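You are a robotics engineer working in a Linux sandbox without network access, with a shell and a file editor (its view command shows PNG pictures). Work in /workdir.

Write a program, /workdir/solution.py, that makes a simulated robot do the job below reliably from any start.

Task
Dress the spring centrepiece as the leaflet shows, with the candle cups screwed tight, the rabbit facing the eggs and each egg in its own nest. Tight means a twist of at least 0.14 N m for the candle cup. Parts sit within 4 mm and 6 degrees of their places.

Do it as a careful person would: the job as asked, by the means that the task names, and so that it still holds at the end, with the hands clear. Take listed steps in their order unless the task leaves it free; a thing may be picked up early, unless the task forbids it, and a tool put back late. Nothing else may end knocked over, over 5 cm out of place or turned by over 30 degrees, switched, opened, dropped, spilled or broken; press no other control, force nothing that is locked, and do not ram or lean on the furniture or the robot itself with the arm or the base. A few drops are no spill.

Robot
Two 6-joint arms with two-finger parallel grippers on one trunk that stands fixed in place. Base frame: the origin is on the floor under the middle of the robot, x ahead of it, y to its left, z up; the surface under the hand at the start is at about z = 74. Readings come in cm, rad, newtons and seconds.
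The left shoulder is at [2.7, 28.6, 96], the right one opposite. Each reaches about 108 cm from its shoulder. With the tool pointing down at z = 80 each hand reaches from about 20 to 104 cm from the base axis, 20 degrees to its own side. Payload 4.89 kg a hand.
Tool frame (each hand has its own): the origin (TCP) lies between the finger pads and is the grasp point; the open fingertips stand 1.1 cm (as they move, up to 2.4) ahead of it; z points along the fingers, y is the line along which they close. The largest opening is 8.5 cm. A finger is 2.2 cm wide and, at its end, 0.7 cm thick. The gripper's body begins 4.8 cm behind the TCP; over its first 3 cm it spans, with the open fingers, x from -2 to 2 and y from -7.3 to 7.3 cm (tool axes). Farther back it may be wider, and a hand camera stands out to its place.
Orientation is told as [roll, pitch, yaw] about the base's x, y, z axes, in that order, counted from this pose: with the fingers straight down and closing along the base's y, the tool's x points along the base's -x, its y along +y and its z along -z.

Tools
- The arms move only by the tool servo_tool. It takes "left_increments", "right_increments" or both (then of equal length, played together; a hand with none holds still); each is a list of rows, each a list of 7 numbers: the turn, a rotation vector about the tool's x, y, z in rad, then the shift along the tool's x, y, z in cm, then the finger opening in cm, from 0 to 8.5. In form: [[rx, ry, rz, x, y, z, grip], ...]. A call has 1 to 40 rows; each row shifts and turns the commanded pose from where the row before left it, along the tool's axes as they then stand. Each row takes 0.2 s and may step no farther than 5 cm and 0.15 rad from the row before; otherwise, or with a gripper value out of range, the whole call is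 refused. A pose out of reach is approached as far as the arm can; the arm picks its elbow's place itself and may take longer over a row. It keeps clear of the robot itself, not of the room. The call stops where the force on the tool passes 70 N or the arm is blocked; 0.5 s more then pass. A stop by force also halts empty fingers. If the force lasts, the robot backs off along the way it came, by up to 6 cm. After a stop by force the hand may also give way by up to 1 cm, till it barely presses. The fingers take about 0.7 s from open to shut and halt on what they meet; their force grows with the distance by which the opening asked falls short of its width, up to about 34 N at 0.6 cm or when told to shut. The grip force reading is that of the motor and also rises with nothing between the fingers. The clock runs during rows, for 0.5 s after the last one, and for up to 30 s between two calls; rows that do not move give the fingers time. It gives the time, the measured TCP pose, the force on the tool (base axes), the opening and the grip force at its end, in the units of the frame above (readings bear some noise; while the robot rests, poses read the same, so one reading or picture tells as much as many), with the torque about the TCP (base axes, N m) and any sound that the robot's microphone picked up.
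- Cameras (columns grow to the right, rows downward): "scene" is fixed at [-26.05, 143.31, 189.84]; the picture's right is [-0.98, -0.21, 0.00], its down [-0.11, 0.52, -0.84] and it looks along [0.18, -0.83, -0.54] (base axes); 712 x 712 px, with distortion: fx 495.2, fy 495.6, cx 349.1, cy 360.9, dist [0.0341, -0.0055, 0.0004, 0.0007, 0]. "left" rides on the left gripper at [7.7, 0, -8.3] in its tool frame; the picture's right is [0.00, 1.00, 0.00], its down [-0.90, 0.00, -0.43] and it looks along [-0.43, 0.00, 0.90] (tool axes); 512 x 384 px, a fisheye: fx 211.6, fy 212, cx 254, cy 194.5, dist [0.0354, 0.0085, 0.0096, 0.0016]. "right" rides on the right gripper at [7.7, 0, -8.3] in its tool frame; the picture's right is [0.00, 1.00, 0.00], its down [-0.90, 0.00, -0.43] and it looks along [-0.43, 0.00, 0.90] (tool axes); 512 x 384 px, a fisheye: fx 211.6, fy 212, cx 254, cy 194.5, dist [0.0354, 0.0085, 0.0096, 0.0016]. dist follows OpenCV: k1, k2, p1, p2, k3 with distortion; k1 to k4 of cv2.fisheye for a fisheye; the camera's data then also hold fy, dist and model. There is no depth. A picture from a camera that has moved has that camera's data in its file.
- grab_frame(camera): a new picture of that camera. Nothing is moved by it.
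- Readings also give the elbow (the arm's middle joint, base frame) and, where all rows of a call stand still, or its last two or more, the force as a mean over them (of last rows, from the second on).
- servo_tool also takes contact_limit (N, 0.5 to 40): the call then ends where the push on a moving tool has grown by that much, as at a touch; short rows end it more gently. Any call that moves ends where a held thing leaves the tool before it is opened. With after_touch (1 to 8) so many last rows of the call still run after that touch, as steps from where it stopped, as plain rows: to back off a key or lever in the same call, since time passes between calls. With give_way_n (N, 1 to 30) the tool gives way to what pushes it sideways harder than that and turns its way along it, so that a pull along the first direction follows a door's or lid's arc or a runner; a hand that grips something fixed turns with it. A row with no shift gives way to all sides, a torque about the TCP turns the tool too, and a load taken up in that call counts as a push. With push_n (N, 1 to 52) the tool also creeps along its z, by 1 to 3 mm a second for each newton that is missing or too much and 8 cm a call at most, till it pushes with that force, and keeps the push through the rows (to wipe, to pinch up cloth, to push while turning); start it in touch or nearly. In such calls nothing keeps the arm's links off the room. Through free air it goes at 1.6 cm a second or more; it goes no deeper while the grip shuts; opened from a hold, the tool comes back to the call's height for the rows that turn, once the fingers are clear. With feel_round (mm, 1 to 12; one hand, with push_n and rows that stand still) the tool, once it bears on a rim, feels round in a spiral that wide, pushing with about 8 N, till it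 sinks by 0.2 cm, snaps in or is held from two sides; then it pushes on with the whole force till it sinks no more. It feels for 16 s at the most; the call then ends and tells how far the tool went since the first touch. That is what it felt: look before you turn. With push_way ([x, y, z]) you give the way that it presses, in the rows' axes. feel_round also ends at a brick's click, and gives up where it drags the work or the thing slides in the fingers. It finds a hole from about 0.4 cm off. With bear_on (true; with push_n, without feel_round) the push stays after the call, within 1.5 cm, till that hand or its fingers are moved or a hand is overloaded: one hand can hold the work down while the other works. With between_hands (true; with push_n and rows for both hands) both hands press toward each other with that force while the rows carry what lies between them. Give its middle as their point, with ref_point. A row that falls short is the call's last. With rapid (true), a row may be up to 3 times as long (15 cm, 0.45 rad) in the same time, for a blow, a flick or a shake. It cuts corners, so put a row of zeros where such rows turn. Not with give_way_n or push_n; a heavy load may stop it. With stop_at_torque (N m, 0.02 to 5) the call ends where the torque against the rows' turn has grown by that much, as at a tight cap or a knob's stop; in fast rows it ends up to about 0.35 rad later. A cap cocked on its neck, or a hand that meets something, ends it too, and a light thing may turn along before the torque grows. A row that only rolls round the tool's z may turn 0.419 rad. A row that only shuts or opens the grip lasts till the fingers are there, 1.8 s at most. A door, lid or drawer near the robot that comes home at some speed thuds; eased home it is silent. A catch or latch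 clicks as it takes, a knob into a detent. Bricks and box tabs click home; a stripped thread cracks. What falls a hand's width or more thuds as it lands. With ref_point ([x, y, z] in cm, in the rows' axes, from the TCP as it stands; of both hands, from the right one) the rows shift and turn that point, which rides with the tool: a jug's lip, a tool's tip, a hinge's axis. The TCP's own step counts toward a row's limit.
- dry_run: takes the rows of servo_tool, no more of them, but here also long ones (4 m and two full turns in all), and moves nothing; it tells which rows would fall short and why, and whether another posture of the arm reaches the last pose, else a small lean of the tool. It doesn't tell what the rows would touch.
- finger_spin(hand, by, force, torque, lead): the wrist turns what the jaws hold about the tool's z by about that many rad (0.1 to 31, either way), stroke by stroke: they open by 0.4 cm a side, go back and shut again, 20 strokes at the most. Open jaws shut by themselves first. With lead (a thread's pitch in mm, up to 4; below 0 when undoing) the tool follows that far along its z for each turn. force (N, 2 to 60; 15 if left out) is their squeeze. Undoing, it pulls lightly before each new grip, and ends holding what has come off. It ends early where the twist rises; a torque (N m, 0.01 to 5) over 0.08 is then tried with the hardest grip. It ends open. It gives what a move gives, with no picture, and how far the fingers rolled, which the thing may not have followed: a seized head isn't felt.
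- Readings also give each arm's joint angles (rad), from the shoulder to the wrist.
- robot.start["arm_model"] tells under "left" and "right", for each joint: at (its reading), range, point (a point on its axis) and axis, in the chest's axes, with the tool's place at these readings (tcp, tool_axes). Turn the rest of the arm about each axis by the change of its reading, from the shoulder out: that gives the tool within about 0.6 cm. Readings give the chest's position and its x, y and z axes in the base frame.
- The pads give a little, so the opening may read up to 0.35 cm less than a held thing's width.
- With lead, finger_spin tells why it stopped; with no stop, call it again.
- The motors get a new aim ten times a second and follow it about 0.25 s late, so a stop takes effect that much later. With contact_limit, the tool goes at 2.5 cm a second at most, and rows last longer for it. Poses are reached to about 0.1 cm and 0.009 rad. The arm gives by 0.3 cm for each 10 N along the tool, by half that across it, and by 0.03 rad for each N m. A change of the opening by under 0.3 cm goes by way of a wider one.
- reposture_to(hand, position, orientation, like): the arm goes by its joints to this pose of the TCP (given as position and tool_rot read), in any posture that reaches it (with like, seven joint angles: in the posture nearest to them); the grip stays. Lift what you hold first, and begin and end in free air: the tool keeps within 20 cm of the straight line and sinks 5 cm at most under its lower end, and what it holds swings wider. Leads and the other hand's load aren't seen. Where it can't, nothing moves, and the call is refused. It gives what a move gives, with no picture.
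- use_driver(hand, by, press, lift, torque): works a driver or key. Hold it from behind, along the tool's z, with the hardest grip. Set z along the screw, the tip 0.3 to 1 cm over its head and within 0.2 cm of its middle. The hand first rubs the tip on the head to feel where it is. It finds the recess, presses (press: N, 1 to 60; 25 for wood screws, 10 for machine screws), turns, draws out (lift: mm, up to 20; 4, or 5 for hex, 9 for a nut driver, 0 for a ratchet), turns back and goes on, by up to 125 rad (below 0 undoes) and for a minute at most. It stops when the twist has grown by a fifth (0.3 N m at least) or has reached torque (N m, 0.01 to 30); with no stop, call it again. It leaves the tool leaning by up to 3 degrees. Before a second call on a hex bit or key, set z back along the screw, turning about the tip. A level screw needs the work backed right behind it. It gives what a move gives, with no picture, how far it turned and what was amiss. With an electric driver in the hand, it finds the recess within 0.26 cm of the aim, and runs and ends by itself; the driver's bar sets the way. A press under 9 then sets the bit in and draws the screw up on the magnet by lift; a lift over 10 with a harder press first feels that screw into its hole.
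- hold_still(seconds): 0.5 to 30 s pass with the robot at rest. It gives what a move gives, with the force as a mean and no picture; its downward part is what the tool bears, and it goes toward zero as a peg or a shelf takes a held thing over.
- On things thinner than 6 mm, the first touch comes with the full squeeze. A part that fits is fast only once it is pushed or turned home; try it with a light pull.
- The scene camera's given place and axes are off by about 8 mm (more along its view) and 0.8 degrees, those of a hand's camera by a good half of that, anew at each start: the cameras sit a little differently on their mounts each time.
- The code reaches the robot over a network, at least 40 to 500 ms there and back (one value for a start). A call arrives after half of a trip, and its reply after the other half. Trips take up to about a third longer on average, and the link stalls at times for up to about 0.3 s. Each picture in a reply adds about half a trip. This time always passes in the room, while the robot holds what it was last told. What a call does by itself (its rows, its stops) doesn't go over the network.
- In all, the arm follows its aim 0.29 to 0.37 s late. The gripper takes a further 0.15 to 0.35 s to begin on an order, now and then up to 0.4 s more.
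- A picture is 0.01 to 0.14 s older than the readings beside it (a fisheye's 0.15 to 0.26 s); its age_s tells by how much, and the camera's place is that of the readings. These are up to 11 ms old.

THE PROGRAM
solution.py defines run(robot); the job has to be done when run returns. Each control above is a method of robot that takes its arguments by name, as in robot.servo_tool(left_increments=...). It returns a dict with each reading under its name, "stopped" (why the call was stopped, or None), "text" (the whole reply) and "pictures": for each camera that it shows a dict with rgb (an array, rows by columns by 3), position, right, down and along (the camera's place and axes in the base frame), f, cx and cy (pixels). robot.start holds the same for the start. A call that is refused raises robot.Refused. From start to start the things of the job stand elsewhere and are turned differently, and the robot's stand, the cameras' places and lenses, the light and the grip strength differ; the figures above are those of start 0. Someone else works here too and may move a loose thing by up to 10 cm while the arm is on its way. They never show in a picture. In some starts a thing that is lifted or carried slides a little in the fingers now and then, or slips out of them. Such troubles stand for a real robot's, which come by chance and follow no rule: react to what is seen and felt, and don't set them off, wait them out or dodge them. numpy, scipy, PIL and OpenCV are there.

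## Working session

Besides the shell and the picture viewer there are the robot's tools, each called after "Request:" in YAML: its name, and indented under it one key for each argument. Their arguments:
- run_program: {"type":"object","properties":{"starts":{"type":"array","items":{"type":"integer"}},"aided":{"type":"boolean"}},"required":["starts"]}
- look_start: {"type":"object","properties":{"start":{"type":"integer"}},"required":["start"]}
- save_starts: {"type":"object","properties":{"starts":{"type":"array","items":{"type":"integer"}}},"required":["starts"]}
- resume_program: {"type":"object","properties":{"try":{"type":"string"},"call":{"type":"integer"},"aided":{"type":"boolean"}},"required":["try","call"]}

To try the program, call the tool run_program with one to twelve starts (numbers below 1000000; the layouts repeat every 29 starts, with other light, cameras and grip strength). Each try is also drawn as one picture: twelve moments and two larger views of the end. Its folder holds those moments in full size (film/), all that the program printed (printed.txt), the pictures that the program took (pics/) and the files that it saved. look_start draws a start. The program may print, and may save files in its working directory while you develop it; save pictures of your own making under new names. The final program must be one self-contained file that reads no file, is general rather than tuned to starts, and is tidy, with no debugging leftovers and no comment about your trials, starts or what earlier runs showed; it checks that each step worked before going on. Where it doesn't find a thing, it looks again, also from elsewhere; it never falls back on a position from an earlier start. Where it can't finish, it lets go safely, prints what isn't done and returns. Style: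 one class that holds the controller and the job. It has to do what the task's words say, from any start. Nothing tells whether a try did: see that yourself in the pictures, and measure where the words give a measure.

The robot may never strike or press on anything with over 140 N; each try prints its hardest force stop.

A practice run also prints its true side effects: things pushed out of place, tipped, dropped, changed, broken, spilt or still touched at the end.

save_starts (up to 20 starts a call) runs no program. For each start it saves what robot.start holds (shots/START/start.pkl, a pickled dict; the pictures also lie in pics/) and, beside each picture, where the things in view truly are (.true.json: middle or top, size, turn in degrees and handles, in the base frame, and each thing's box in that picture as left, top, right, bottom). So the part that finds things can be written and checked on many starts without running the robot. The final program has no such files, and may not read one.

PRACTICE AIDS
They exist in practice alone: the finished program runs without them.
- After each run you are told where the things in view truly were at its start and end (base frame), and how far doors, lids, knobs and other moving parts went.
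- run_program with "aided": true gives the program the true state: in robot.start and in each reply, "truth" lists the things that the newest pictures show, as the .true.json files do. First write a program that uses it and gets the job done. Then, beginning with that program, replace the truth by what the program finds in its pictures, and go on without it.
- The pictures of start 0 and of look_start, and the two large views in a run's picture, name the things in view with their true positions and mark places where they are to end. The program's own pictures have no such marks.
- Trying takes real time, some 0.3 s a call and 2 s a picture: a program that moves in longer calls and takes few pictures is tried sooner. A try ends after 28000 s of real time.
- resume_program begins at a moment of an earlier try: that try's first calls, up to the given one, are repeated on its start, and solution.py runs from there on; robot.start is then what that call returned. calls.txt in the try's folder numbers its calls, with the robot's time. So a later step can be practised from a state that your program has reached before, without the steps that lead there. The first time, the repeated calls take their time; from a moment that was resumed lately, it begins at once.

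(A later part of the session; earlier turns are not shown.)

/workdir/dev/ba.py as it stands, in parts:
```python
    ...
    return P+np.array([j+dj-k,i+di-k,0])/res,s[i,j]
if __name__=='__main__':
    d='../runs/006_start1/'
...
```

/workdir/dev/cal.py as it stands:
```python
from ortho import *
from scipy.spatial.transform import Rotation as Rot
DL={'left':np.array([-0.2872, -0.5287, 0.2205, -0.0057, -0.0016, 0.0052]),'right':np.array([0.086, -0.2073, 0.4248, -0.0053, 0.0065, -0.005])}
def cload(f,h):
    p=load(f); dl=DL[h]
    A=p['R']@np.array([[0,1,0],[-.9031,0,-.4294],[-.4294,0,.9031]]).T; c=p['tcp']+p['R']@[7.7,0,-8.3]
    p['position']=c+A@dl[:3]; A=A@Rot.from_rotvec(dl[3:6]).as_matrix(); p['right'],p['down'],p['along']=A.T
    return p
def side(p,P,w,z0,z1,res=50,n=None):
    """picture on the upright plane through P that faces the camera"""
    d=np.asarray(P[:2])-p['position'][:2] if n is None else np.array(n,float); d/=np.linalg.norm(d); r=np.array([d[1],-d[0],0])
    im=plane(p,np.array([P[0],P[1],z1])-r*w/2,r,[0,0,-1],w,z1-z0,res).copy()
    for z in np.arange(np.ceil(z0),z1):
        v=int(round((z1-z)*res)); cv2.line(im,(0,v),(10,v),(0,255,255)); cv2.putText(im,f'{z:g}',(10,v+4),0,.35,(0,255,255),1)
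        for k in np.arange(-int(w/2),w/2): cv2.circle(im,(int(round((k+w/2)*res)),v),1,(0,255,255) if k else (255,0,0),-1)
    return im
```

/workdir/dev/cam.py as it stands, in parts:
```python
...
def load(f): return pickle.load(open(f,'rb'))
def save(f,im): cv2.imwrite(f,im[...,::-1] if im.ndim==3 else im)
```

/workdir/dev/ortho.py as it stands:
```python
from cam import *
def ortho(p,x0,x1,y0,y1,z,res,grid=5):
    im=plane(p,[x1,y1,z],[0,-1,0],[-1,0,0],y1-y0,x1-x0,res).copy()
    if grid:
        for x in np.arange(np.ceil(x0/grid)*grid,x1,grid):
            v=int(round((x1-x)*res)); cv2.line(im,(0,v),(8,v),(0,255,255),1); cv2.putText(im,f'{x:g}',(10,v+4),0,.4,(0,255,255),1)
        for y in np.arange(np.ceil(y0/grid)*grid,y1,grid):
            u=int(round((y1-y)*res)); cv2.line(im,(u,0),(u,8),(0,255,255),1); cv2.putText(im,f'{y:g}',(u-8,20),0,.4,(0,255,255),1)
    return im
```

Request:
run_program:
  starts: [1]

```text
start 1: the program ran to its end; ended at 100 s after 72 calls; force stops 0; side effects: none; picture: runs/008_start1/film.png
truly, at the start (base frame, cm): moss bed middle [60.7, 3.9, 76.0], turned -92.0 degrees; picket fence middle [61.9, 34.1, 78.7], turned -83.0 degrees; picket fence middle [67.4, 34.8, 78.7], turned -83.0 degrees; picket fence middle [72.8, 35.4, 78.7], turned -83.0 degrees; wooden carrot middle [54.1, -19.8, 78.5], turned -100.0 degrees; boxwood ball middle [65.7, -40.6, 75.8], turned 141.0 degrees; wooden carrot middle [59.2, -20.7, 78.5], turned -100.0 degrees; boxwood ball middle [42.7, -18.9, 75.8], turned -15.0 degrees; wooden carrot middle [64.4, -21.6, 78.5], turned -100.0 degrees; boxwood ball middle [80.0, -28.0, 75.8], turned 113.0 degrees; wooden carrot middle [69.5, -22.5, 78.5], turned -100.0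 degrees; boxwood ball middle [74.9, -20.3, 75.8], turned -172.0 degrees; wooden egg middle [44.6, -27.0, 76.4], turned 99.0 degrees; wooden egg middle [44.2, -1.7, 76.4], turned 167.0 degrees; wooden egg middle [50.7, -41.9, 76.4], turned -119.0 degrees; wooden egg middle [45.5, -8.2, 76.4], turned -89.0 degrees
truly, at the end (base frame, cm): moss bed middle [60.7, 3.9, 76.0], turned -92.0 degrees; picket fence middle [61.9, 34.1, 78.7], turned -83.0 degrees; picket fence middle [67.4, 34.8, 78.7], turned -83.0 degrees; picket fence middle [72.8, 35.4, 78.7], turned -83.0 degrees; wooden carrot middle [54.1, -19.8, 78.5], turned -100.0 degrees; boxwood ball middle [65.7, -40.6, 75.8], turned 141.0 degrees; wooden carrot middle [59.2, -20.7, 78.5], turned -100.0 degrees; boxwood ball middle [42.7, -18.9, 75.8], turned -15.0 degrees; wooden carrot middle [64.4, -21.6, 78.5], turned -100.0 degrees; boxwood ball middle [80.0, -28.0, 75.8], turned 113.0 degrees; wooden carrot middle [69.5, -22.5, 78.5], turned -100.0 degrees; boxwood ball middle [74.9, -20.3, 75.8], turned -172.0 degrees; wooden egg middle [44.6, -27.0, 76.4], turned 99.0 degrees; wooden egg middle [44.2, -1.7, 76.4], turned 167.0 degrees; wooden egg middle [50.7, -41.9, 76.4], turned -119.0 degrees; wooden egg middle [45.5, -8.2, 76.4], turned -89.0 degrees
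494]
move left [55 -5 95] err [-0.02  0.03  0.03] [-0.     0.001 -0.001] F [0.5, 0.8, -0.2] M [0.04, 0.02, 0.04] w 8.52 None t 54.1 []
move left [80 20 95] err [ 0.12  0.   -0.12] [-0.005  0.001  0.   ] F [-1.0, 0.4, 0.0] M [-0.01, 0.0, 0.0] w 8.52 None t 56.6 []
move left [80 20 90] err [ 0.08 -0.01  0.02] [-0.004 -0.001 -0.002] F [-1.2, 0.7, -0.7] M [0.0, -0.02, -0.08] w 8.52 None t 57.7 []
  held [80.09 20.   90.03] [-0.004 -0.001 -0.002]
move left [80 20 90] err [-0.01 -0.01 -0.1 ] [ 0.007 -0.002 -0.002] F [0.4, -0.4, -0.2] M [0.05, 0.02, 0.01] w 8.52 None t 59.7 []
  held [79.99 19.99 89.9 ] [ 0.005 -0.002 -0.002]
move left [80 20 90] err [-0.02  0.    0.04] [ 0.005 -0.002 -0.002] F [0.6, -0.9, 0.1] M [-0.05, 0.02, 0.02] w 8.52 None t 61.8 []
  held [79.98 20.   90.03] [ 0.005 -0.002 -0.002]
move left [80 20 90] err [-0.01  0.01  0.02] [-0.003  0.007 -0.002] F [0.1, -0.2, 0.3] M [-0.01, 0.02, -0.01] w 8.52 None t 63.8 []
  held [79.99 20.01 90.04] [-0.003  0.007 -0.002]
move left [80 20 87] err [ 0.   -0.02  0.07] [-0.004 -0.002  0.007] F [-0.6, -0.6, 0.7] M [-0.01, -0.01, 0.01] w 8.52 None t 66.4 []
  held [80.   19.98 87.09] [-0.004 -0.002  0.007]
move left [80 20 95] err [-0.06  0.04 -0.01] [-0.003 -0.002 -0.002] F [0.2, 0.6, -0.1] M [-0.05, 0.03, -0.01] w 8.52 None t 68.7 []
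move left [47 12 95] err [ 0.01 -0.09 -0.07] [ 0.007 -0.004  0.   ] F [0.8, -0.3, 0.4] M [-0.01, -0.02, 0.02] w 8.52 None t 71.2 []
move left [40 13 86] err [ 0.04 -0.01  0.11] [-0.003  0.002  0.   ] F [0.6, -0.5, -0.6] M [-0.02, -0.01, 0.0] w 8.52 None t 72.5 []
move left [43.5  0.  84. ] err [-0.11 -0.01 -0.03] [-0.     0.005  0.002] F [-0.5, -0.3, 0.0] M [0.02, 0.01, 0.02] w 8.52 None t 77.4 []
move left [43.5  3.  79. ] err [ 0.03 -0.01  0.04] [ 0.001 -0.002 -0.002] F [0.4, -0.6, 0.1] M [0.02, 0.0, 0.01] w 8.52 None t 80.7 []
move left [49 18 90] err [-0.05  0.2   0.01] [ 0.    -0.001  0.002] F [-0.2, 0.3, -0.6] M [0.02, 0.0, -0.02] w 8.52 None t 83.9 []
move left [49 24 82] err [ 0.01 -0.07  0.03] [ 0.006 -0.004 -0.   ] F [0.8, -0.6, 0.0] M [0.01, 0.0, 0.04] w 8.52 None t 85.8 []
move left [50 24 95] err [-0.02  0.08 -0.04] [-0.002  0.004 -0.004] F [-0.9, -0.7, 0.8] M [-0.03, 0.02, -0.03] w 8.52 None t 90.3 []
move left [62 42 92] err [-0.06 -0.11  0.04] [-0.    -0.002 -0.001] F [0.9, -0.2, -0.1] M [-0.04, 0.03, -0.01] w 8.52 None t 93.8 []
move left [62 56 95] err [-0.05 -6.54 -1.45] [-0.002  0.434 -1.439] F [-0.2, 0.2, -0.3] M [-0.02, -0.02, 0.01] w 8.52 None t 99.0 []
```

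```bash
cd /workdir/dev; grep held ../runs/008_start1/printed.txt; python3 - <<'E'
from cal import *
d='../runs/008_start1/'
L=lambda n:cload(d+n+'.pkl','left'); Rr=lambda n:cload(d+n+'.pkl','right')
t=[side(Rr(n),[62,14],18,92,120,22,n=[0,1]) for n in ('g8.5','g5','g2')]+[side(Rr('gs'),[62,14],26,92,120,22,n=[0,1])]
r1=np.hstack(t)
t2=np.hstack([side(L('cup4'),[43.5,11.2],7,72,86,36),side(L('rabside'),[49.5,33.5],12,72,86,36),side(L('cand1'),[60,52.5],8,72,86,36),cv2.resize(L('cand1')['rgb'],(672,504))])
t2=np.pad(t2,((0,0),(0,r1.shape[1]-t2.shape[1]),(0,0)))
r1=(255*(r1/255.)**.6).astype(np.uint8)
save('a.png',np.vstack([r1,t2]))
E
```

```text
  held [69.93  9.94 84.99] [-0.002 -0.002  0.499]
  held [70.05 10.04 85.  ] [0.002 0.005 0.499]
  held [69.91 10.04 85.04] [-0.001 -0.002  0.499]
  held [70.01  9.96 84.92] [-0.001 -0.002  0.499]
  held [70.05  9.94 82.07] [-0.002 -0.002  0.508]
  held [54.97 -5.09 85.04] [ 0.199 -0.201 -0.501]
  held [55.   -4.99 85.04] [ 0.199 -0.201 -0.501]
  held [55.   -4.99 85.04] [ 0.199 -0.201 -0.501]
  held [54.98 -4.97 84.97] [ 0.199 -0.201 -0.501]
  held [54.99 -5.   81.99] [ 0.208 -0.196 -0.494]
  held [80.09 20.   90.03] [-0.004 -0.001 -0.002]
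  held [79.99 19.99 89.9 ] [ 0.005 -0.002 -0.002]
  held [79.98 20.   90.03] [ 0.005 -0.002 -0.002]
  held [79.99 20.01 90.04] [-0.003  0.007 -0.002]
  held [80.   19.98 87.09] [-0.004 -0.002  0.007]
```

View /workdir/dev/a.png

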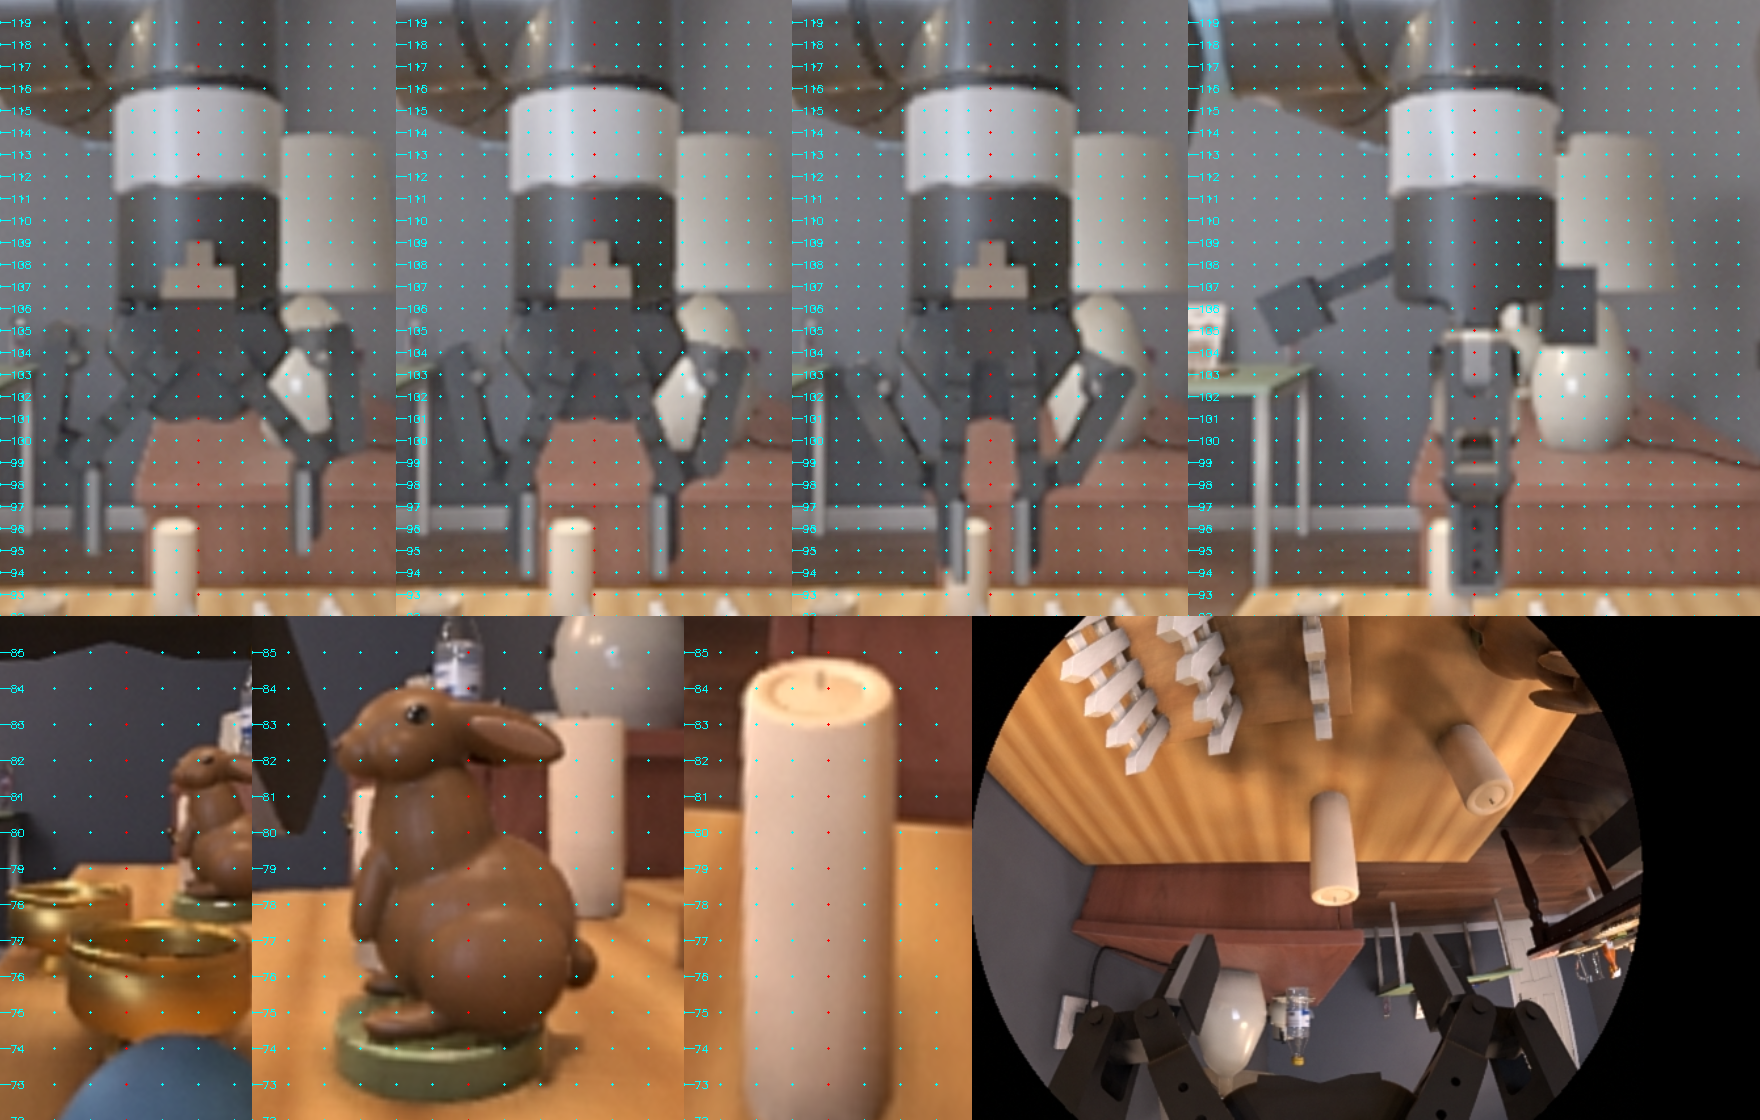

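```bash
cd /workdir/dev; cat > geo.py <<'E'
from types import SimpleNamespace as Record

import cv2
import numpy as np
from scipy.optimize import least_squares
from scipy.spatial.transform import Rotation

DOWN = np.diag([-1.0, 1.0, -1.0])
UP = np.array([0.0, 0.0, 1.0])

def unit(v):
    v = np.asarray(v, float)
    return v / (np.linalg.norm(v, axis=-1, keepdims=True) + 1e-12)

def turn(vector):
    return cv2.Rodrigues(np.asarray(vector, float))[0]

def yawed(angle):
    return turn(UP * angle)

def lathe(profile, n=32):
    a = np.arange(n) * 2 * np.pi / n
    return np.vstack([np.c_[r * np.cos(a), r * np.sin(a), np.full(n, z)] for r, z in profile])

def ovoid(centre, radii, pitch=0.0, yaw=0.0):
    ball = lathe([(np.sin(a), np.cos(a)) for a in np.linspace(0, np.pi, 13)], 20)
    return (ball * radii) @ (yawed(yaw) @ turn([0, pitch, 0])).T + centre

def project(view, points):
    d = (np.asarray(points, float) - view.eye) @ view.axes
    r = np.hypot(d[..., 0], d[..., 1]) + 1e-9
    t = np.arctan2(r, d[..., 2])
    t2, k = t * t, view.dist
    scale = t * (1 + t2 * (k[0] + t2 * (k[1] + t2 * (k[2] + t2 * k[3])))) / r
    return view.centre + view.focal * d[..., :2] * scale[..., None]

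def sample(image, uv):
    flat = np.asarray(uv, np.float32).reshape(-1, 2)
    n = len(flat)
    grid = np.zeros((-(-max(n,1) // 1024) * 1024, 2), np.float32)
    grid[:n] = flat
    out = cv2.remap(image, grid.reshape(-1, 1024, 2), None, cv2.INTER_LINEAR)
    return out.reshape((-1,) + image.shape[2:])[:n].reshape(np.shape(uv)[:-1] + image.shape[2:])

def inside(polygon, points, margin=0.0):
    edge = np.roll(polygon, -1, 0) - polygon
    out = unit(np.c_[edge[:, 1], -edge[:, 0]])
    return (points @ out.T - (polygon * out).sum(1)).max(1) < margin

def outline(shape, place, axes, eye, step=0.3):
    eye = (eye - place) @ axes
    look = unit(shape.middle - eye)
    across = unit(np.cross(look, [0.31, 0.57, 0.76]))
    plane = np.array([across, np.cross(look, across)]).T
    depth = np.linalg.norm(shape.middle - eye)
    flatten = lambda p: (p - eye) @ plane * depth / ((p - eye) @ look)[:, None]
    hulls = []
    for piece in shape.pieces + shape.rims:
        flat = flatten(piece)
        order = cv2.convexHull(flat.astype(np.float32), returnPoints=False)[:, 0]
        hulls.append((piece[order], flat[order]))
    points, normals = [], []
    for i, (solid, flat) in enumerate(hulls):
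        edge = np.roll(flat, -1, 0) - flat
        length = np.linalg.norm(edge, axis=1)
        run = np.r_[0, np.cumsum(length)]
        n = max(4, int(run[-1] / step))
        at = (np.arange(n) + 0.5) * run[-1] / n
        j = np.searchsorted(run, at) - 1
        p = solid[j] + (np.roll(solid, -1, 0) - solid)[j] * ((at - run[j]) / length[j])[:, None]
        keep = np.ones(n, bool)
        if i < len(shape.pieces):
            seen = flatten(p)
            for k in range(len(shape.pieces)):
                if k != i and len(hulls[k][1]) > 2:
                    keep &= ~inside(hulls[k][1], seen, 0.05)
        points.append(p[keep])
        normals.append((unit(np.c_[edge[j, 1], -edge[j, 0]]) @ plane.T)[keep])
    return np.vstack(points), np.vstack(normals)

def edge_image(rgb):
    f = np.log(cv2.GaussianBlur(rgb.astype(np.float32), (0, 0), 0.6) + 25)
    r, g, b = f[..., 0], f[..., 1], f[..., 2]
    return np.dstack([(r + 2 * g + b) / 4, 2.0 * (r - g), 1.2 * (g - b)])

def find_edges(view, points, normals, reach):
    uv = project(view, points)
    way = project(view, points + 0.05 * normals) - uv
    scale = np.linalg.norm(way, axis=1) / 0.05
    way = unit(way)
    span = max(2.0, reach * np.median(scale))
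    t = np.arange(-int(2 * span) - 3, int(2 * span) + 4) / 2
    line = sample(view.edges, uv[:, None] + t[:, None] * way[:, None])
    jump = np.linalg.norm(line[:, 4:] - line[:, :-4], axis=2)
    t = t[2:-2]
    peak = (jump[:, 1:-1] >= jump[:, 2:]) & (jump[:, 1:-1] > jump[:, :-2])
    merit = np.sqrt(jump[:, 1:-1]) * peak * np.exp(-0.5 * (t[1:-1] / span * 1.3) ** 2)
    k = merit.argmax(1) + 1
    rows = np.arange(len(k))
    a, b, c = jump[rows, k - 1], jump[rows, k], jump[rows, k + 1]
    shift = t[k] + 0.25 * (a - c) / np.minimum(a - 2 * b + c, -1e-6) * (merit.max(1) > 0)
    weight = np.clip((b - 0.03) / 0.12, 0, 1) * (merit.max(1) > 0) * (sample(view.free, uv) > 0.99)
    return uv + shift[:, None] * way, way, weight, shift / scale
E
cat > fitshape.py <<'E'
from geo import *
import cal, pickle
def V(f,h):
    p=cal.cload(f,h)
    v=Record(eye=p['position'],axes=np.array([p['right'],p['down'],p['along']]).T,dist=p['dist'],centre=np.array([p['cx'],p['cy']]),focal=np.array([p['f'],p['fy']]),rgb=p['rgb'],edges=edge_image(p['rgb']),p=p)
    v.free=cv2.erode((p['rgb'].max(2)>45).astype(np.float32),np.ones((5,5)))
    return v
def shape(pieces,rims=()): 
    P=np.vstack(pieces); return Record(pieces=list(pieces),rims=list(rims),middle=(P.min(0)+P.max(0))/2)
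def fitall(make,x0,views,sig,iters=(.5,.4,.3,.2,.15,.15,.1,.1)):
    x=np.array(x0,float); x0=x.copy(); sig=np.array(sig,float)
    for reach in iters:
        sh,p,R=make(x); A=[];b=[]
        base=[np.vstack(sh.pieces+sh.rims)@R.T+p]
        for k in range(len(x)):
            y=x.copy(); y[k]+=1e-3; s2,p2,R2=make(y); base.append(np.vstack(s2.pieces+s2.rims)@R2.T+p2)
        D=(np.array(base[1:])-base[0])/1e-3
        from scipy.spatial import cKDTree
        for v in views:
            P,N=outline(sh,p,R,v.eye,.15); P=P@R.T+p; N=N@R.T
            tg,way,w,sft=find_edges(v,P,N,reach)
            d,j=cKDTree(base[0]).query(P,3); ww=1/(d+.02)**2; ww/=ww.sum(1,keepdims=True)
            J=np.einsum('knjc,nj,nc->nk',D[:,j],ww,N)
            w=np.sqrt(w/(1+(sft/(reach*.4))**2))/.1
            A.append(J*w[:,None]); b.append(sft*w)
        A=np.vstack(A+[np.diag(1/sig)]); b=np.concatenate(b+[(x0-x)/sig])
        x+=np.linalg.lstsq(A,b,rcond=None)[0]
    return x
def draw(v,sh,p,R,fov,size=330):
    tgt=p+R@sh.middle; c=v.eye; a=unit(tgt-c); D=np.linalg.norm(tgt-c); r=unit(np.cross(a,UP if abs(a[2])<.97 else [1,0,0])); d=np.cross(a,r)
    g=(np.arange(size)/size-.5)*fov
    im=cv2.remap(v.rgb,project(v,tgt+g[None,:,None]*r+g[:,None,None]*d).astype(np.float32),None,cv2.INTER_CUBIC)
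    P,N=outline(sh,p,R,v.eye,.2); P=P@R.T+p-c
    for q in P:
        k=D/(q@a); cv2.circle(im,(int(round((q@r*k/fov+.5)*size)),int(round((q@d*k/fov+.5)*size))),1,(0,255,255),-1)
    return im
def sheet(t,n,f='a.png'):
    t=list(t)+[t[0]*0]*(-len(t)%n); cal.save(f,np.vstack([np.hstack(t[i:i+n]) for i in range(0,len(t),n)]))
if __name__=='__main__':
    d7,d8='../runs/007_start1/','../runs/008_start1/'
    vs=[V(d7+f'rab{i}.pkl','left') for i in range(10)]+[V(d7+f'rabtop{i}.pkl','left') for i in range(2)]+[V(d8+'rabside.pkl','left'),V(d7+'cand0.pkl','left')]
    # x,y,z,rx,ry,rz,pitch,yaw
    E=np.array([[-1,0,3.4,2.7,2.2,2.7,0,0],[.4,0,5.8,1.6,1.6,2.4,0,0],[1,0,8.7,1.9,1.35,1.35,0.2,0],[2.2,0,8.2,.8,.8,.7,0,0],[-3.7,0,2.2,.6,.6,.6,0,0],
      [-1.2,1.3,2.3,2,1.3,1.7,0,0],[-1.7,1,8.7,1.8,.4,.65,0,-.1],[1.8,.7,4.6,.55,.5,1.5,0,0],[1,1.5,1.1,1.2,.5,.4,0,0]])
    def make(x):
        e=x[5:].reshape(-1,8); pcs=[lathe([(x[3],0),(x[3],x[4])])]
        for i,r in enumerate(e):
            if i<5: pcs.append(ovoid([r[0],0,r[2]],r[3:6],r[6]))
            else: pcs+=[ovoid([r[0],s*r[1],r[2]],r[3:6],r[6],s*r[7]) for s in (1,-1)]
        return shape(pcs),np.array([x[0],x[1],74]),yawed(x[2])
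    x=np.r_[48.8,33.6,np.radians(192),2.8,.8,E.ravel()]
    x=fitall(make,x,vs,np.r_[5,5,1,.01,.01,np.full(E.size,.001)],(.8,.6,.5,.4))
    x=fitall(make,x,vs,np.r_[5,5,1,.3,.3,np.tile([.3,.3,.3,.2,.2,.2,.2,.15],9)],(.6,.5,.4,.3,.3,.2,.2,.15,.15,.15))
    print(x[:5],np.degrees(x[2])); print(np.round(x[5:].reshape(-1,8),2).tolist())
    sheet([draw(v,*make(x),13,300) for v in vs],5)
E
time python3 fitshape.py
```

```text
[48.59044911 32.89844181  3.40578399  2.71830736  1.09386368] 195.1370482861478
[[-0.96, -0.0, 3.67, 2.73, 1.96, 2.7, -0.09, -0.0], [0.25, 0.0, 5.86, 1.66, 1.66, 2.39, 0.01, 0.0], [0.71, 0.0, 8.39, 1.81, 1.42, 1.53, 0.11, -0.0], [2.03, 0.0, 8.18, 0.83, 0.72, 0.7, -0.13, 0.0], [-3.77, 0.0, 1.77, 0.43, 0.77, 0.88, 0.12, 0.0], [-1.64, 1.31, 2.43, 2.42, 0.94, 1.38, -0.02, 0.0], [-1.45, 0.93, 8.67, 1.91, 0.46, 0.71, -0.26, -0.01], [1.64, 0.83, 4.57, 0.44, 0.9, 1.44, -0.21, 0.28], [0.98, 1.4, 1.18, 1.25, 0.41, 0.36, 0.04, 0.03]]
real	0m24.698s
user	0m25.786s
sys	0m0.452s
```

View /workdir/dev/a.png

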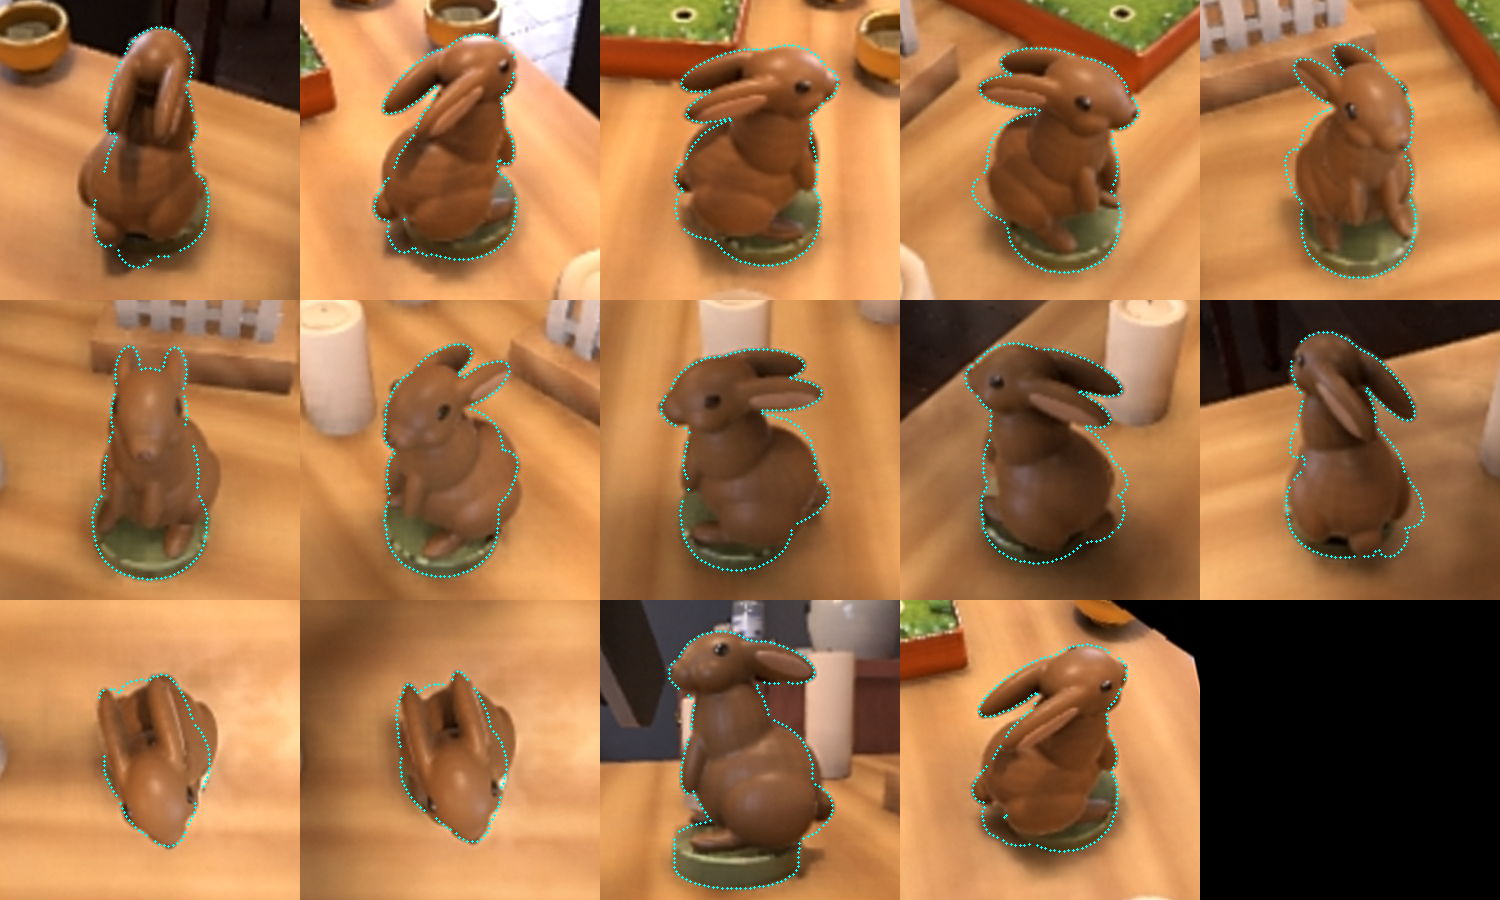

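```bash
cd /workdir/dev; cat > fitrab.py <<'E'
from fitshape import *
d7,d8='../runs/007_start1/','../runs/008_start1/'
vs=[V(d7+f'rab{i}.pkl','left') for i in range(10)]+[V(d7+f'rabtop{i}.pkl','left') for i in range(2)]+[V(d8+'rabside.pkl','left'),V(d7+'cand0.pkl','left')]
E=np.array([[-1,0,3.6,2.7,2.2,2.7,0,0],[.25,0,5.8,1.66,1.6,2.4,0,0],[.7,0,8.4,1.8,1.42,1.5,0.1,0],[2.,0,8.2,.8,.72,.7,0,0],[-3.8,0,2.1,.6,.6,.6,0,0],
  [-1.2,1.3,2.4,2,1.3,1.6,0,0],[-1.45,.93,8.67,1.9,.46,.7,-.26,0],[1.65,.8,4.6,.5,.5,1.45,-.2,0],[1,1.4,1.2,1.25,.45,.36,0,0]])
def make(x):
    e=x[7:].reshape(-1,8); pcs=[lathe([(x[3],0),(x[3],x[4])])]
    for i,r in enumerate(e):
        q=[ovoid([r[0],0,r[2]],r[3:6],r[6])] if i<5 else [ovoid([r[0],s*r[1],r[2]],r[3:6],r[6],s*r[7]) for s in (1,-1)]
        if i in (2,3,6): q=[k@yawed(x[5]).T+[0,x[6],0] for k in q]
        pcs+=q
    return shape(pcs),np.array([x[0],x[1],74]),yawed(x[2])
x=np.r_[48.6,32.9,np.radians(180),2.72,1,np.radians(15),0,E.ravel()]
x=fitall(make,x,vs,np.r_[5,5,1,.01,.01,.5,.1,np.full(E.size,.001)],(.6,.5,.4))
x=fitall(make,x,vs,np.r_[5,5,1,.3,.3,.5,.3,np.tile([.3,.3,.3,.2,.2,.2,.2,.15],9)],(.6,.5,.4,.3,.3,.3,.2,.2,.15,.15,.15))
print(x[:7],np.degrees(x[[2,5]])); print(np.round(x[7:].reshape(-1,8),2).tolist())
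t=[draw(v,*make(x),13,250) for v in vs]
# cup
cv=[V(d8+n+'.pkl','left') for n in ('cup0','cup1','cup4')]+[V(d7+n+'.pkl','left') for n in ('cup2','cup3')]
def cup(x):
    ro,h,ri,zf,zb,rf=x[2:8]
    return shape([lathe([(rf+.3,zb),(ro-.1,zb+.45),(ro,zb+.9),(ro,h)]),lathe([(rf,0),(rf,zb)])],[lathe([(ri,h)]),lathe([(ri,zf)])]),np.array([x[0],x[1],74]),np.eye(3)
y=fitall(cup,[44,10.8,2.45,2.7,2.05,1.3,.7,1.5],cv,[3,3,.3,.3,.3,.3,.2,.2],(.8,.6,.5,.4,.3,.2,.15,.1,.1)); print('cup',y.round(2))
t+=[draw(v,*cup(y),8,250) for v in cv]
def cand(x): return shape([lathe([(x[2],0),(x[2],x[3])])]),np.array([x[0],x[1],74]),np.eye(3)
cv=[V(d8+'cand1.pkl','left'),V(d7+'cand0.pkl','left'),V(d7+'rab3.pkl','left'),V(d7+'rabtop0.pkl','left'),V(d7+'rab8.pkl','left')]
for x0 in ([59.7,52.5,1.95,10],[48.2,43.8,1.95,7]):
    y=fitall(cand,x0,cv,[3,3,.3,1],(1.2,1,.8,.6,.5,.4,.3,.2,.15,.1,.1)); print('candle',y.round(2)); t+=[draw(v,*cand(y),13,250) for v in cv[:4]]
def egg(x): return shape([lathe(list(zip(x[2:],[0,.3,.8,1.4,2,2.6,3.2,3.8,4.3,4.6,4.7])))]),np.array([x[0],x[1],74]),np.eye(3)
cv=[V(d7+n+'.pkl','right') for n in ('ball0','ball1','car0','car1')]
y=fitall(egg,[45.5,-8.2,.6,1.05,1.45,1.66,1.7,1.63,1.45,1.15,.75,.35,.05],cv,[1,1]+[.08]*11,(.4,.3,.2,.15,.1,.1)); print('egg',y.round(2)); t+=[draw(v,*egg(y),7,250) for v in cv[:3]]
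sheet(t,6)
E
time python3 fitrab.py
```

```text
[48.6101169  32.84525315  3.06049834  2.73167824  1.16963257  0.33991332
 -0.08037603] [175.35363798  19.47559844]
[[-0.94, -0.0, 3.61, 2.73, 2.21, 2.48, 0.01, 0.0], [0.22, 0.0, 5.91, 1.67, 1.62, 2.42, 0.1, 0.0], [0.74, -0.0, 8.34, 1.79, 1.42, 1.59, 0.01, -0.0], [2.0, -0.0, 8.18, 0.89, 0.75, 0.72, -0.07, 0.0], [-3.64, 0.0, 2.42, 0.61, 0.64, 0.66, -0.0, 0.0], [-1.12, 1.64, 2.88, 1.92, 1.11, 1.62, 0.05, -0.01], [-1.41, 0.92, 8.68, 1.93, 0.47, 0.7, -0.26, -0.01], [1.78, 0.73, 4.68, 0.45, 0.37, 1.37, -0.25, -0.04], [0.92, 1.68, 1.36, 1.19, 0.55, 0.24, -0.14, -0.01]]
cup [44.3  10.79  2.28  2.81  2.34  1.32  0.62  1.24]
candle [59.85 51.5   1.99 10.42]
candle [48.86 42.98  1.98  6.86]
egg [45.51 -8.19  0.57  1.04  1.47  1.63  1.68  1.63  1.48  1.22  0.87  0.38
  0.05]
real	0m29.341s
user	0m31.110s
sys	0m0.352s
```

View /workdir/dev/a.png

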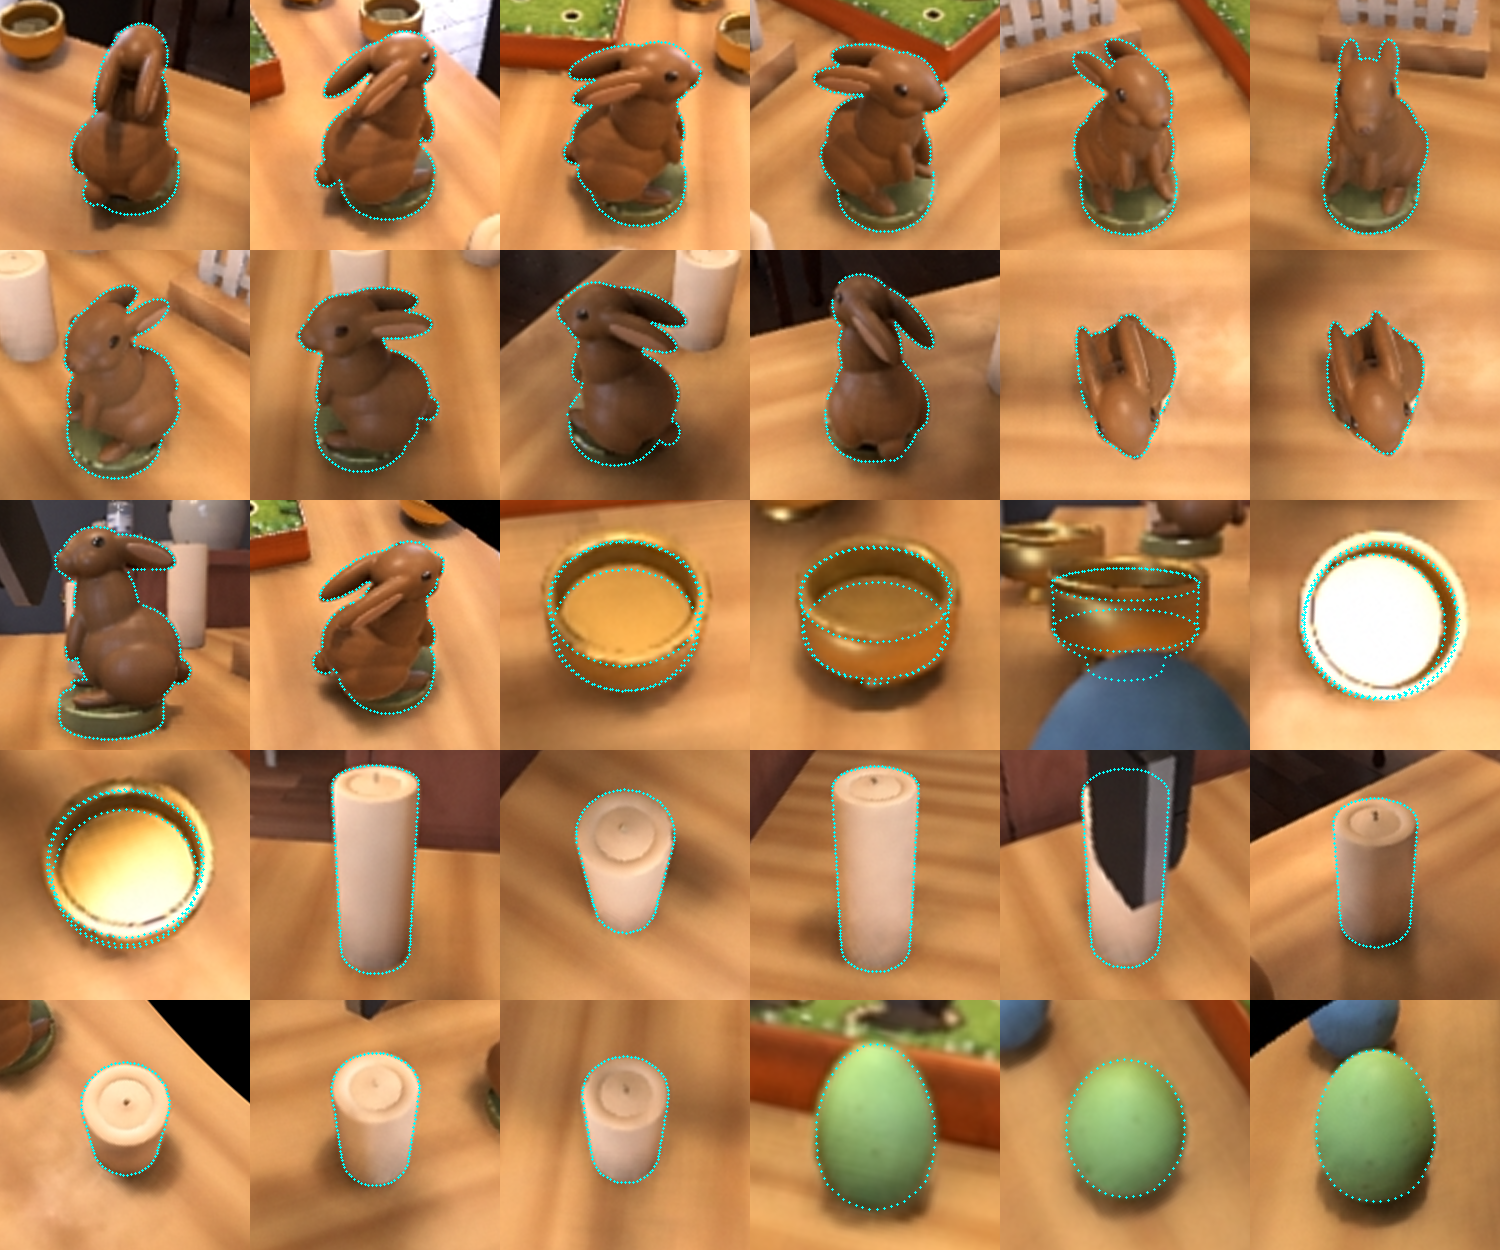

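```bash
cd /workdir/dev; cat > kin.py <<'E'
from geo import *
def arm_geometry(start, hand):
    model = start['arm_model'][hand]
    p = np.array(model['point']) + start['chest position']
    tcp = np.array(model['tcp']) + start['chest position']
    side = np.array(model['axis'][1])
    flat = lambda v: np.linalg.norm(v - side * (v @ side))
    return Record(root=np.r_[p[0, :2], p[1, 2]], offset=(p[6] - p[0]) @ side, upper=flat(p[3] - p[1]), fore=flat(p[4] - p[3]),
                  wrist=flat(p[6] - p[5]), tool=None, p=p, tcp=tcp, side=side)
def posture(arm,p,R):
    z=R[...,2]; w=p-arm.tool*z-arm.root
    rho=np.hypot(w[...,0],w[...,1]); az=np.arctan2(w[...,1],w[...,0])-np.arcsin(np.clip(arm.offset/rho,-1,1))
    out=np.stack([np.cos(az),np.sin(az),0*az],-1); side=np.stack([-np.sin(az),np.cos(az),0*az],-1)
    u=unit(np.cross(z,side)); q=w-arm.wrist*u
    D=np.hypot((q*out).sum(-1),q[...,2])
    roll=np.arctan2((R[...,1]*-u).sum(-1),(-R[...,0]*u).sum(-1))
    return D,az,roll,u
if __name__=='__main__':
    import pickle,json
    st=pickle.load(open('../shots/0/start.pkl','rb'))
    arms={h:arm_geometry(st,h) for h in ('left','right')}
    for h,a in arms.items():
        print(h,a.root,a.offset,a.upper,a.fore,a.wrist,np.linalg.norm(a.tcp-a.p[6]),a.p[5]-a.p[6]); a.wrist=10; a.tool=24.2
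    import cal
    for f,h in [('006_start1/fen9','left'),('006_start1/bedR0','right')]:
        p=cal.load('../runs/'+f+'.pkl'); D,az,roll,u=posture(arms[h],p['tcp'],p['R']); print(D,az,roll,np.arccos((D*D-42.5**2-39.2**2)/2/42.5/39.2))
    for s in range(29):
        T=json.load(open(f'../shots/{s}/pics/000_left.true.json'))['things']+json.load(open(f'../shots/{s}/pics/000_right.true.json'))['things']
        bed=[t for t in T if t['name']=='moss bed'][0]; F=sorted({(*t['centre'][:2],t['yaw']) for t in T if t['name']=='picket fence'})
        psi=np.radians(bed['yaw']+90); slots=[(*(np.array(bed['centre'])+yawed(psi)@[7.9,b,0])[:2],bed['yaw']) for b in (11,0,-11)]
        txt=''
        for h,sg in (('left',-1),('right',1)):
            txt+=' | '+h[0]
            for x,y,yaw in F+slots:
                for tl in (0,15,30,45,60,99):
                    R=yawed(np.radians(yaw+90))@turn([sg*np.radians(tl),0,0])@yawed(np.pi/2)@DOWN
                    if max(posture(arms[h],np.array([x,y,z]),R)[0] for z in (82,90))<80.5: break
                txt+=f' {tl:2d}'
        print(s,F[2],txt)
E
python3 kin.py
```

```text
left [ 6.02 41.98 96.01] -13.404335999999995 42.50419059450194 39.20482741058279 14.14199886866613 14.209999999999994 [-9.71  2.39 10.  ]
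right [  6.02 -42.02  96.01] 13.383168000000001 42.502106026298044 39.19329655875638 14.136105315512351 14.200014084500046 [-9.84  1.79  9.99]
63.235317913591 -0.3709999930535943 -1.2259564794254791 1.3726794853732804
71.99358444997769 0.44914534331372025 -0.4317738484573255 0.98570349937202
0 (80.7, 19.4, -95.0)  | l  0  0  0  0 30 60 | r  0 15 30  0  0  0
1 (72.8, 35.4, -83.0)  | l  0  0  0  0  0  0 | r 30 45 99  0  0  0
2 (66.6, 19.8, -95.0)  | l  0  0  0  0  0  0 | r  0  0  0  0  0  0
3 (81.2, 10.6, -90.0)  | l  0  0  0 15 45 99 | r  0  0 15  0  0  0
4 (61.9, 10.8, -94.0)  | l  0  0  0  0  0 30 | r  0  0  0  0  0  0
5 (85.7, 15.7, -116.0)  | l  0  0  0 15 30 99 | r 15 30 30  0  0  0
6 (88.9, 17.1, -82.0)  | l  0  0  0 15 45 99 | r 15 45 99 15  0  0
7 (70.2, 25.8, -86.0)  | l  0  0  0  0  0 30 | r  0 15 15  0  0  0
8 (69.8, 25.8, -92.0)  | l  0  0  0  0  0  0 | r  0 15 15  0  0  0
9 (65.5, 22.0, -96.0)  | l  0  0  0  0  0  0 | r  0  0  0  0  0  0
10 (80.3, 27.0, -82.0)  | l  0  0  0  0  0 30 | r 15 30 99 15  0  0
11 (79.1, 32.7, -89.0)  | l  0  0  0  0  0  0 | r 30 45 99 15  0  0
12 (82.2, 25.8, -91.0)  | l  0  0  0  0  0  0 | r 15 30 60  0  0  0
13 (82.9, 20.1, -103.0)  | l  0  0  0  0 15 30 | r 15 30 30  0  0  0
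14 (76.3, 15.0, -90.0)  | l  0  0  0  0 15 45 | r  0  0 15  0  0  0
15 (78.2, 21.7, -78.0)  | l  0  0  0  0  0 30 | r  0 15 45  0  0  0
16 (70.7, 29.8, -94.0)  | l  0  0  0  0  0  0 | r 15 15 30  0  0  0
17 (70.8, 11.0, -90.0)  | l  0  0  0  0 15 30 | r  0  0  0  0  0  0
18 (76.0, 27.4, -88.0)  | l  0  0  0  0  0  0 | r 15 30 45  0  0  0
19 (88.2, 18.3, -88.0)  | l  0  0  0 15 30 99 | r 15 45 99  0  0  0
20 (84.0, 21.0, -89.0)  | l  0  0  0  0  0 15 | r 15 30 60  0  0  0
21 (75.4, 21.1, -90.0)  | l  0  0  0  0 15 30 | r  0 15 15 15  0  0
22 (73.3, 19.4, -98.0)  | l  0  0  0  0  0 15 | r  0  0 15  0  0  0
23 (80.7, 21.0, -79.0)  | l  0  0  0  0 30 60 | r  0 30 45  0  0  0
24 (77.8, 14.1, -81.0)  | l  0  0  0  0 15 45 | r  0  0 15  0  0  0
25 (75.4, 23.2, -73.0)  | l  0  0  0  0  0 15 | r  0 15 45  0  0  0
26 (69.2, 18.5, -82.0)  | l  0  0  0  0  0  0 | r  0  0  0  0  0  0
27 (78.9, 26.8, -103.0)  | l  0  0  0  0  0 15 | r 15 30 45 15  0  0
28 (77.7, 16.9, -92.0)  | l  0  0  0  0 15 45 | r  0  0 15  0  0  0
```

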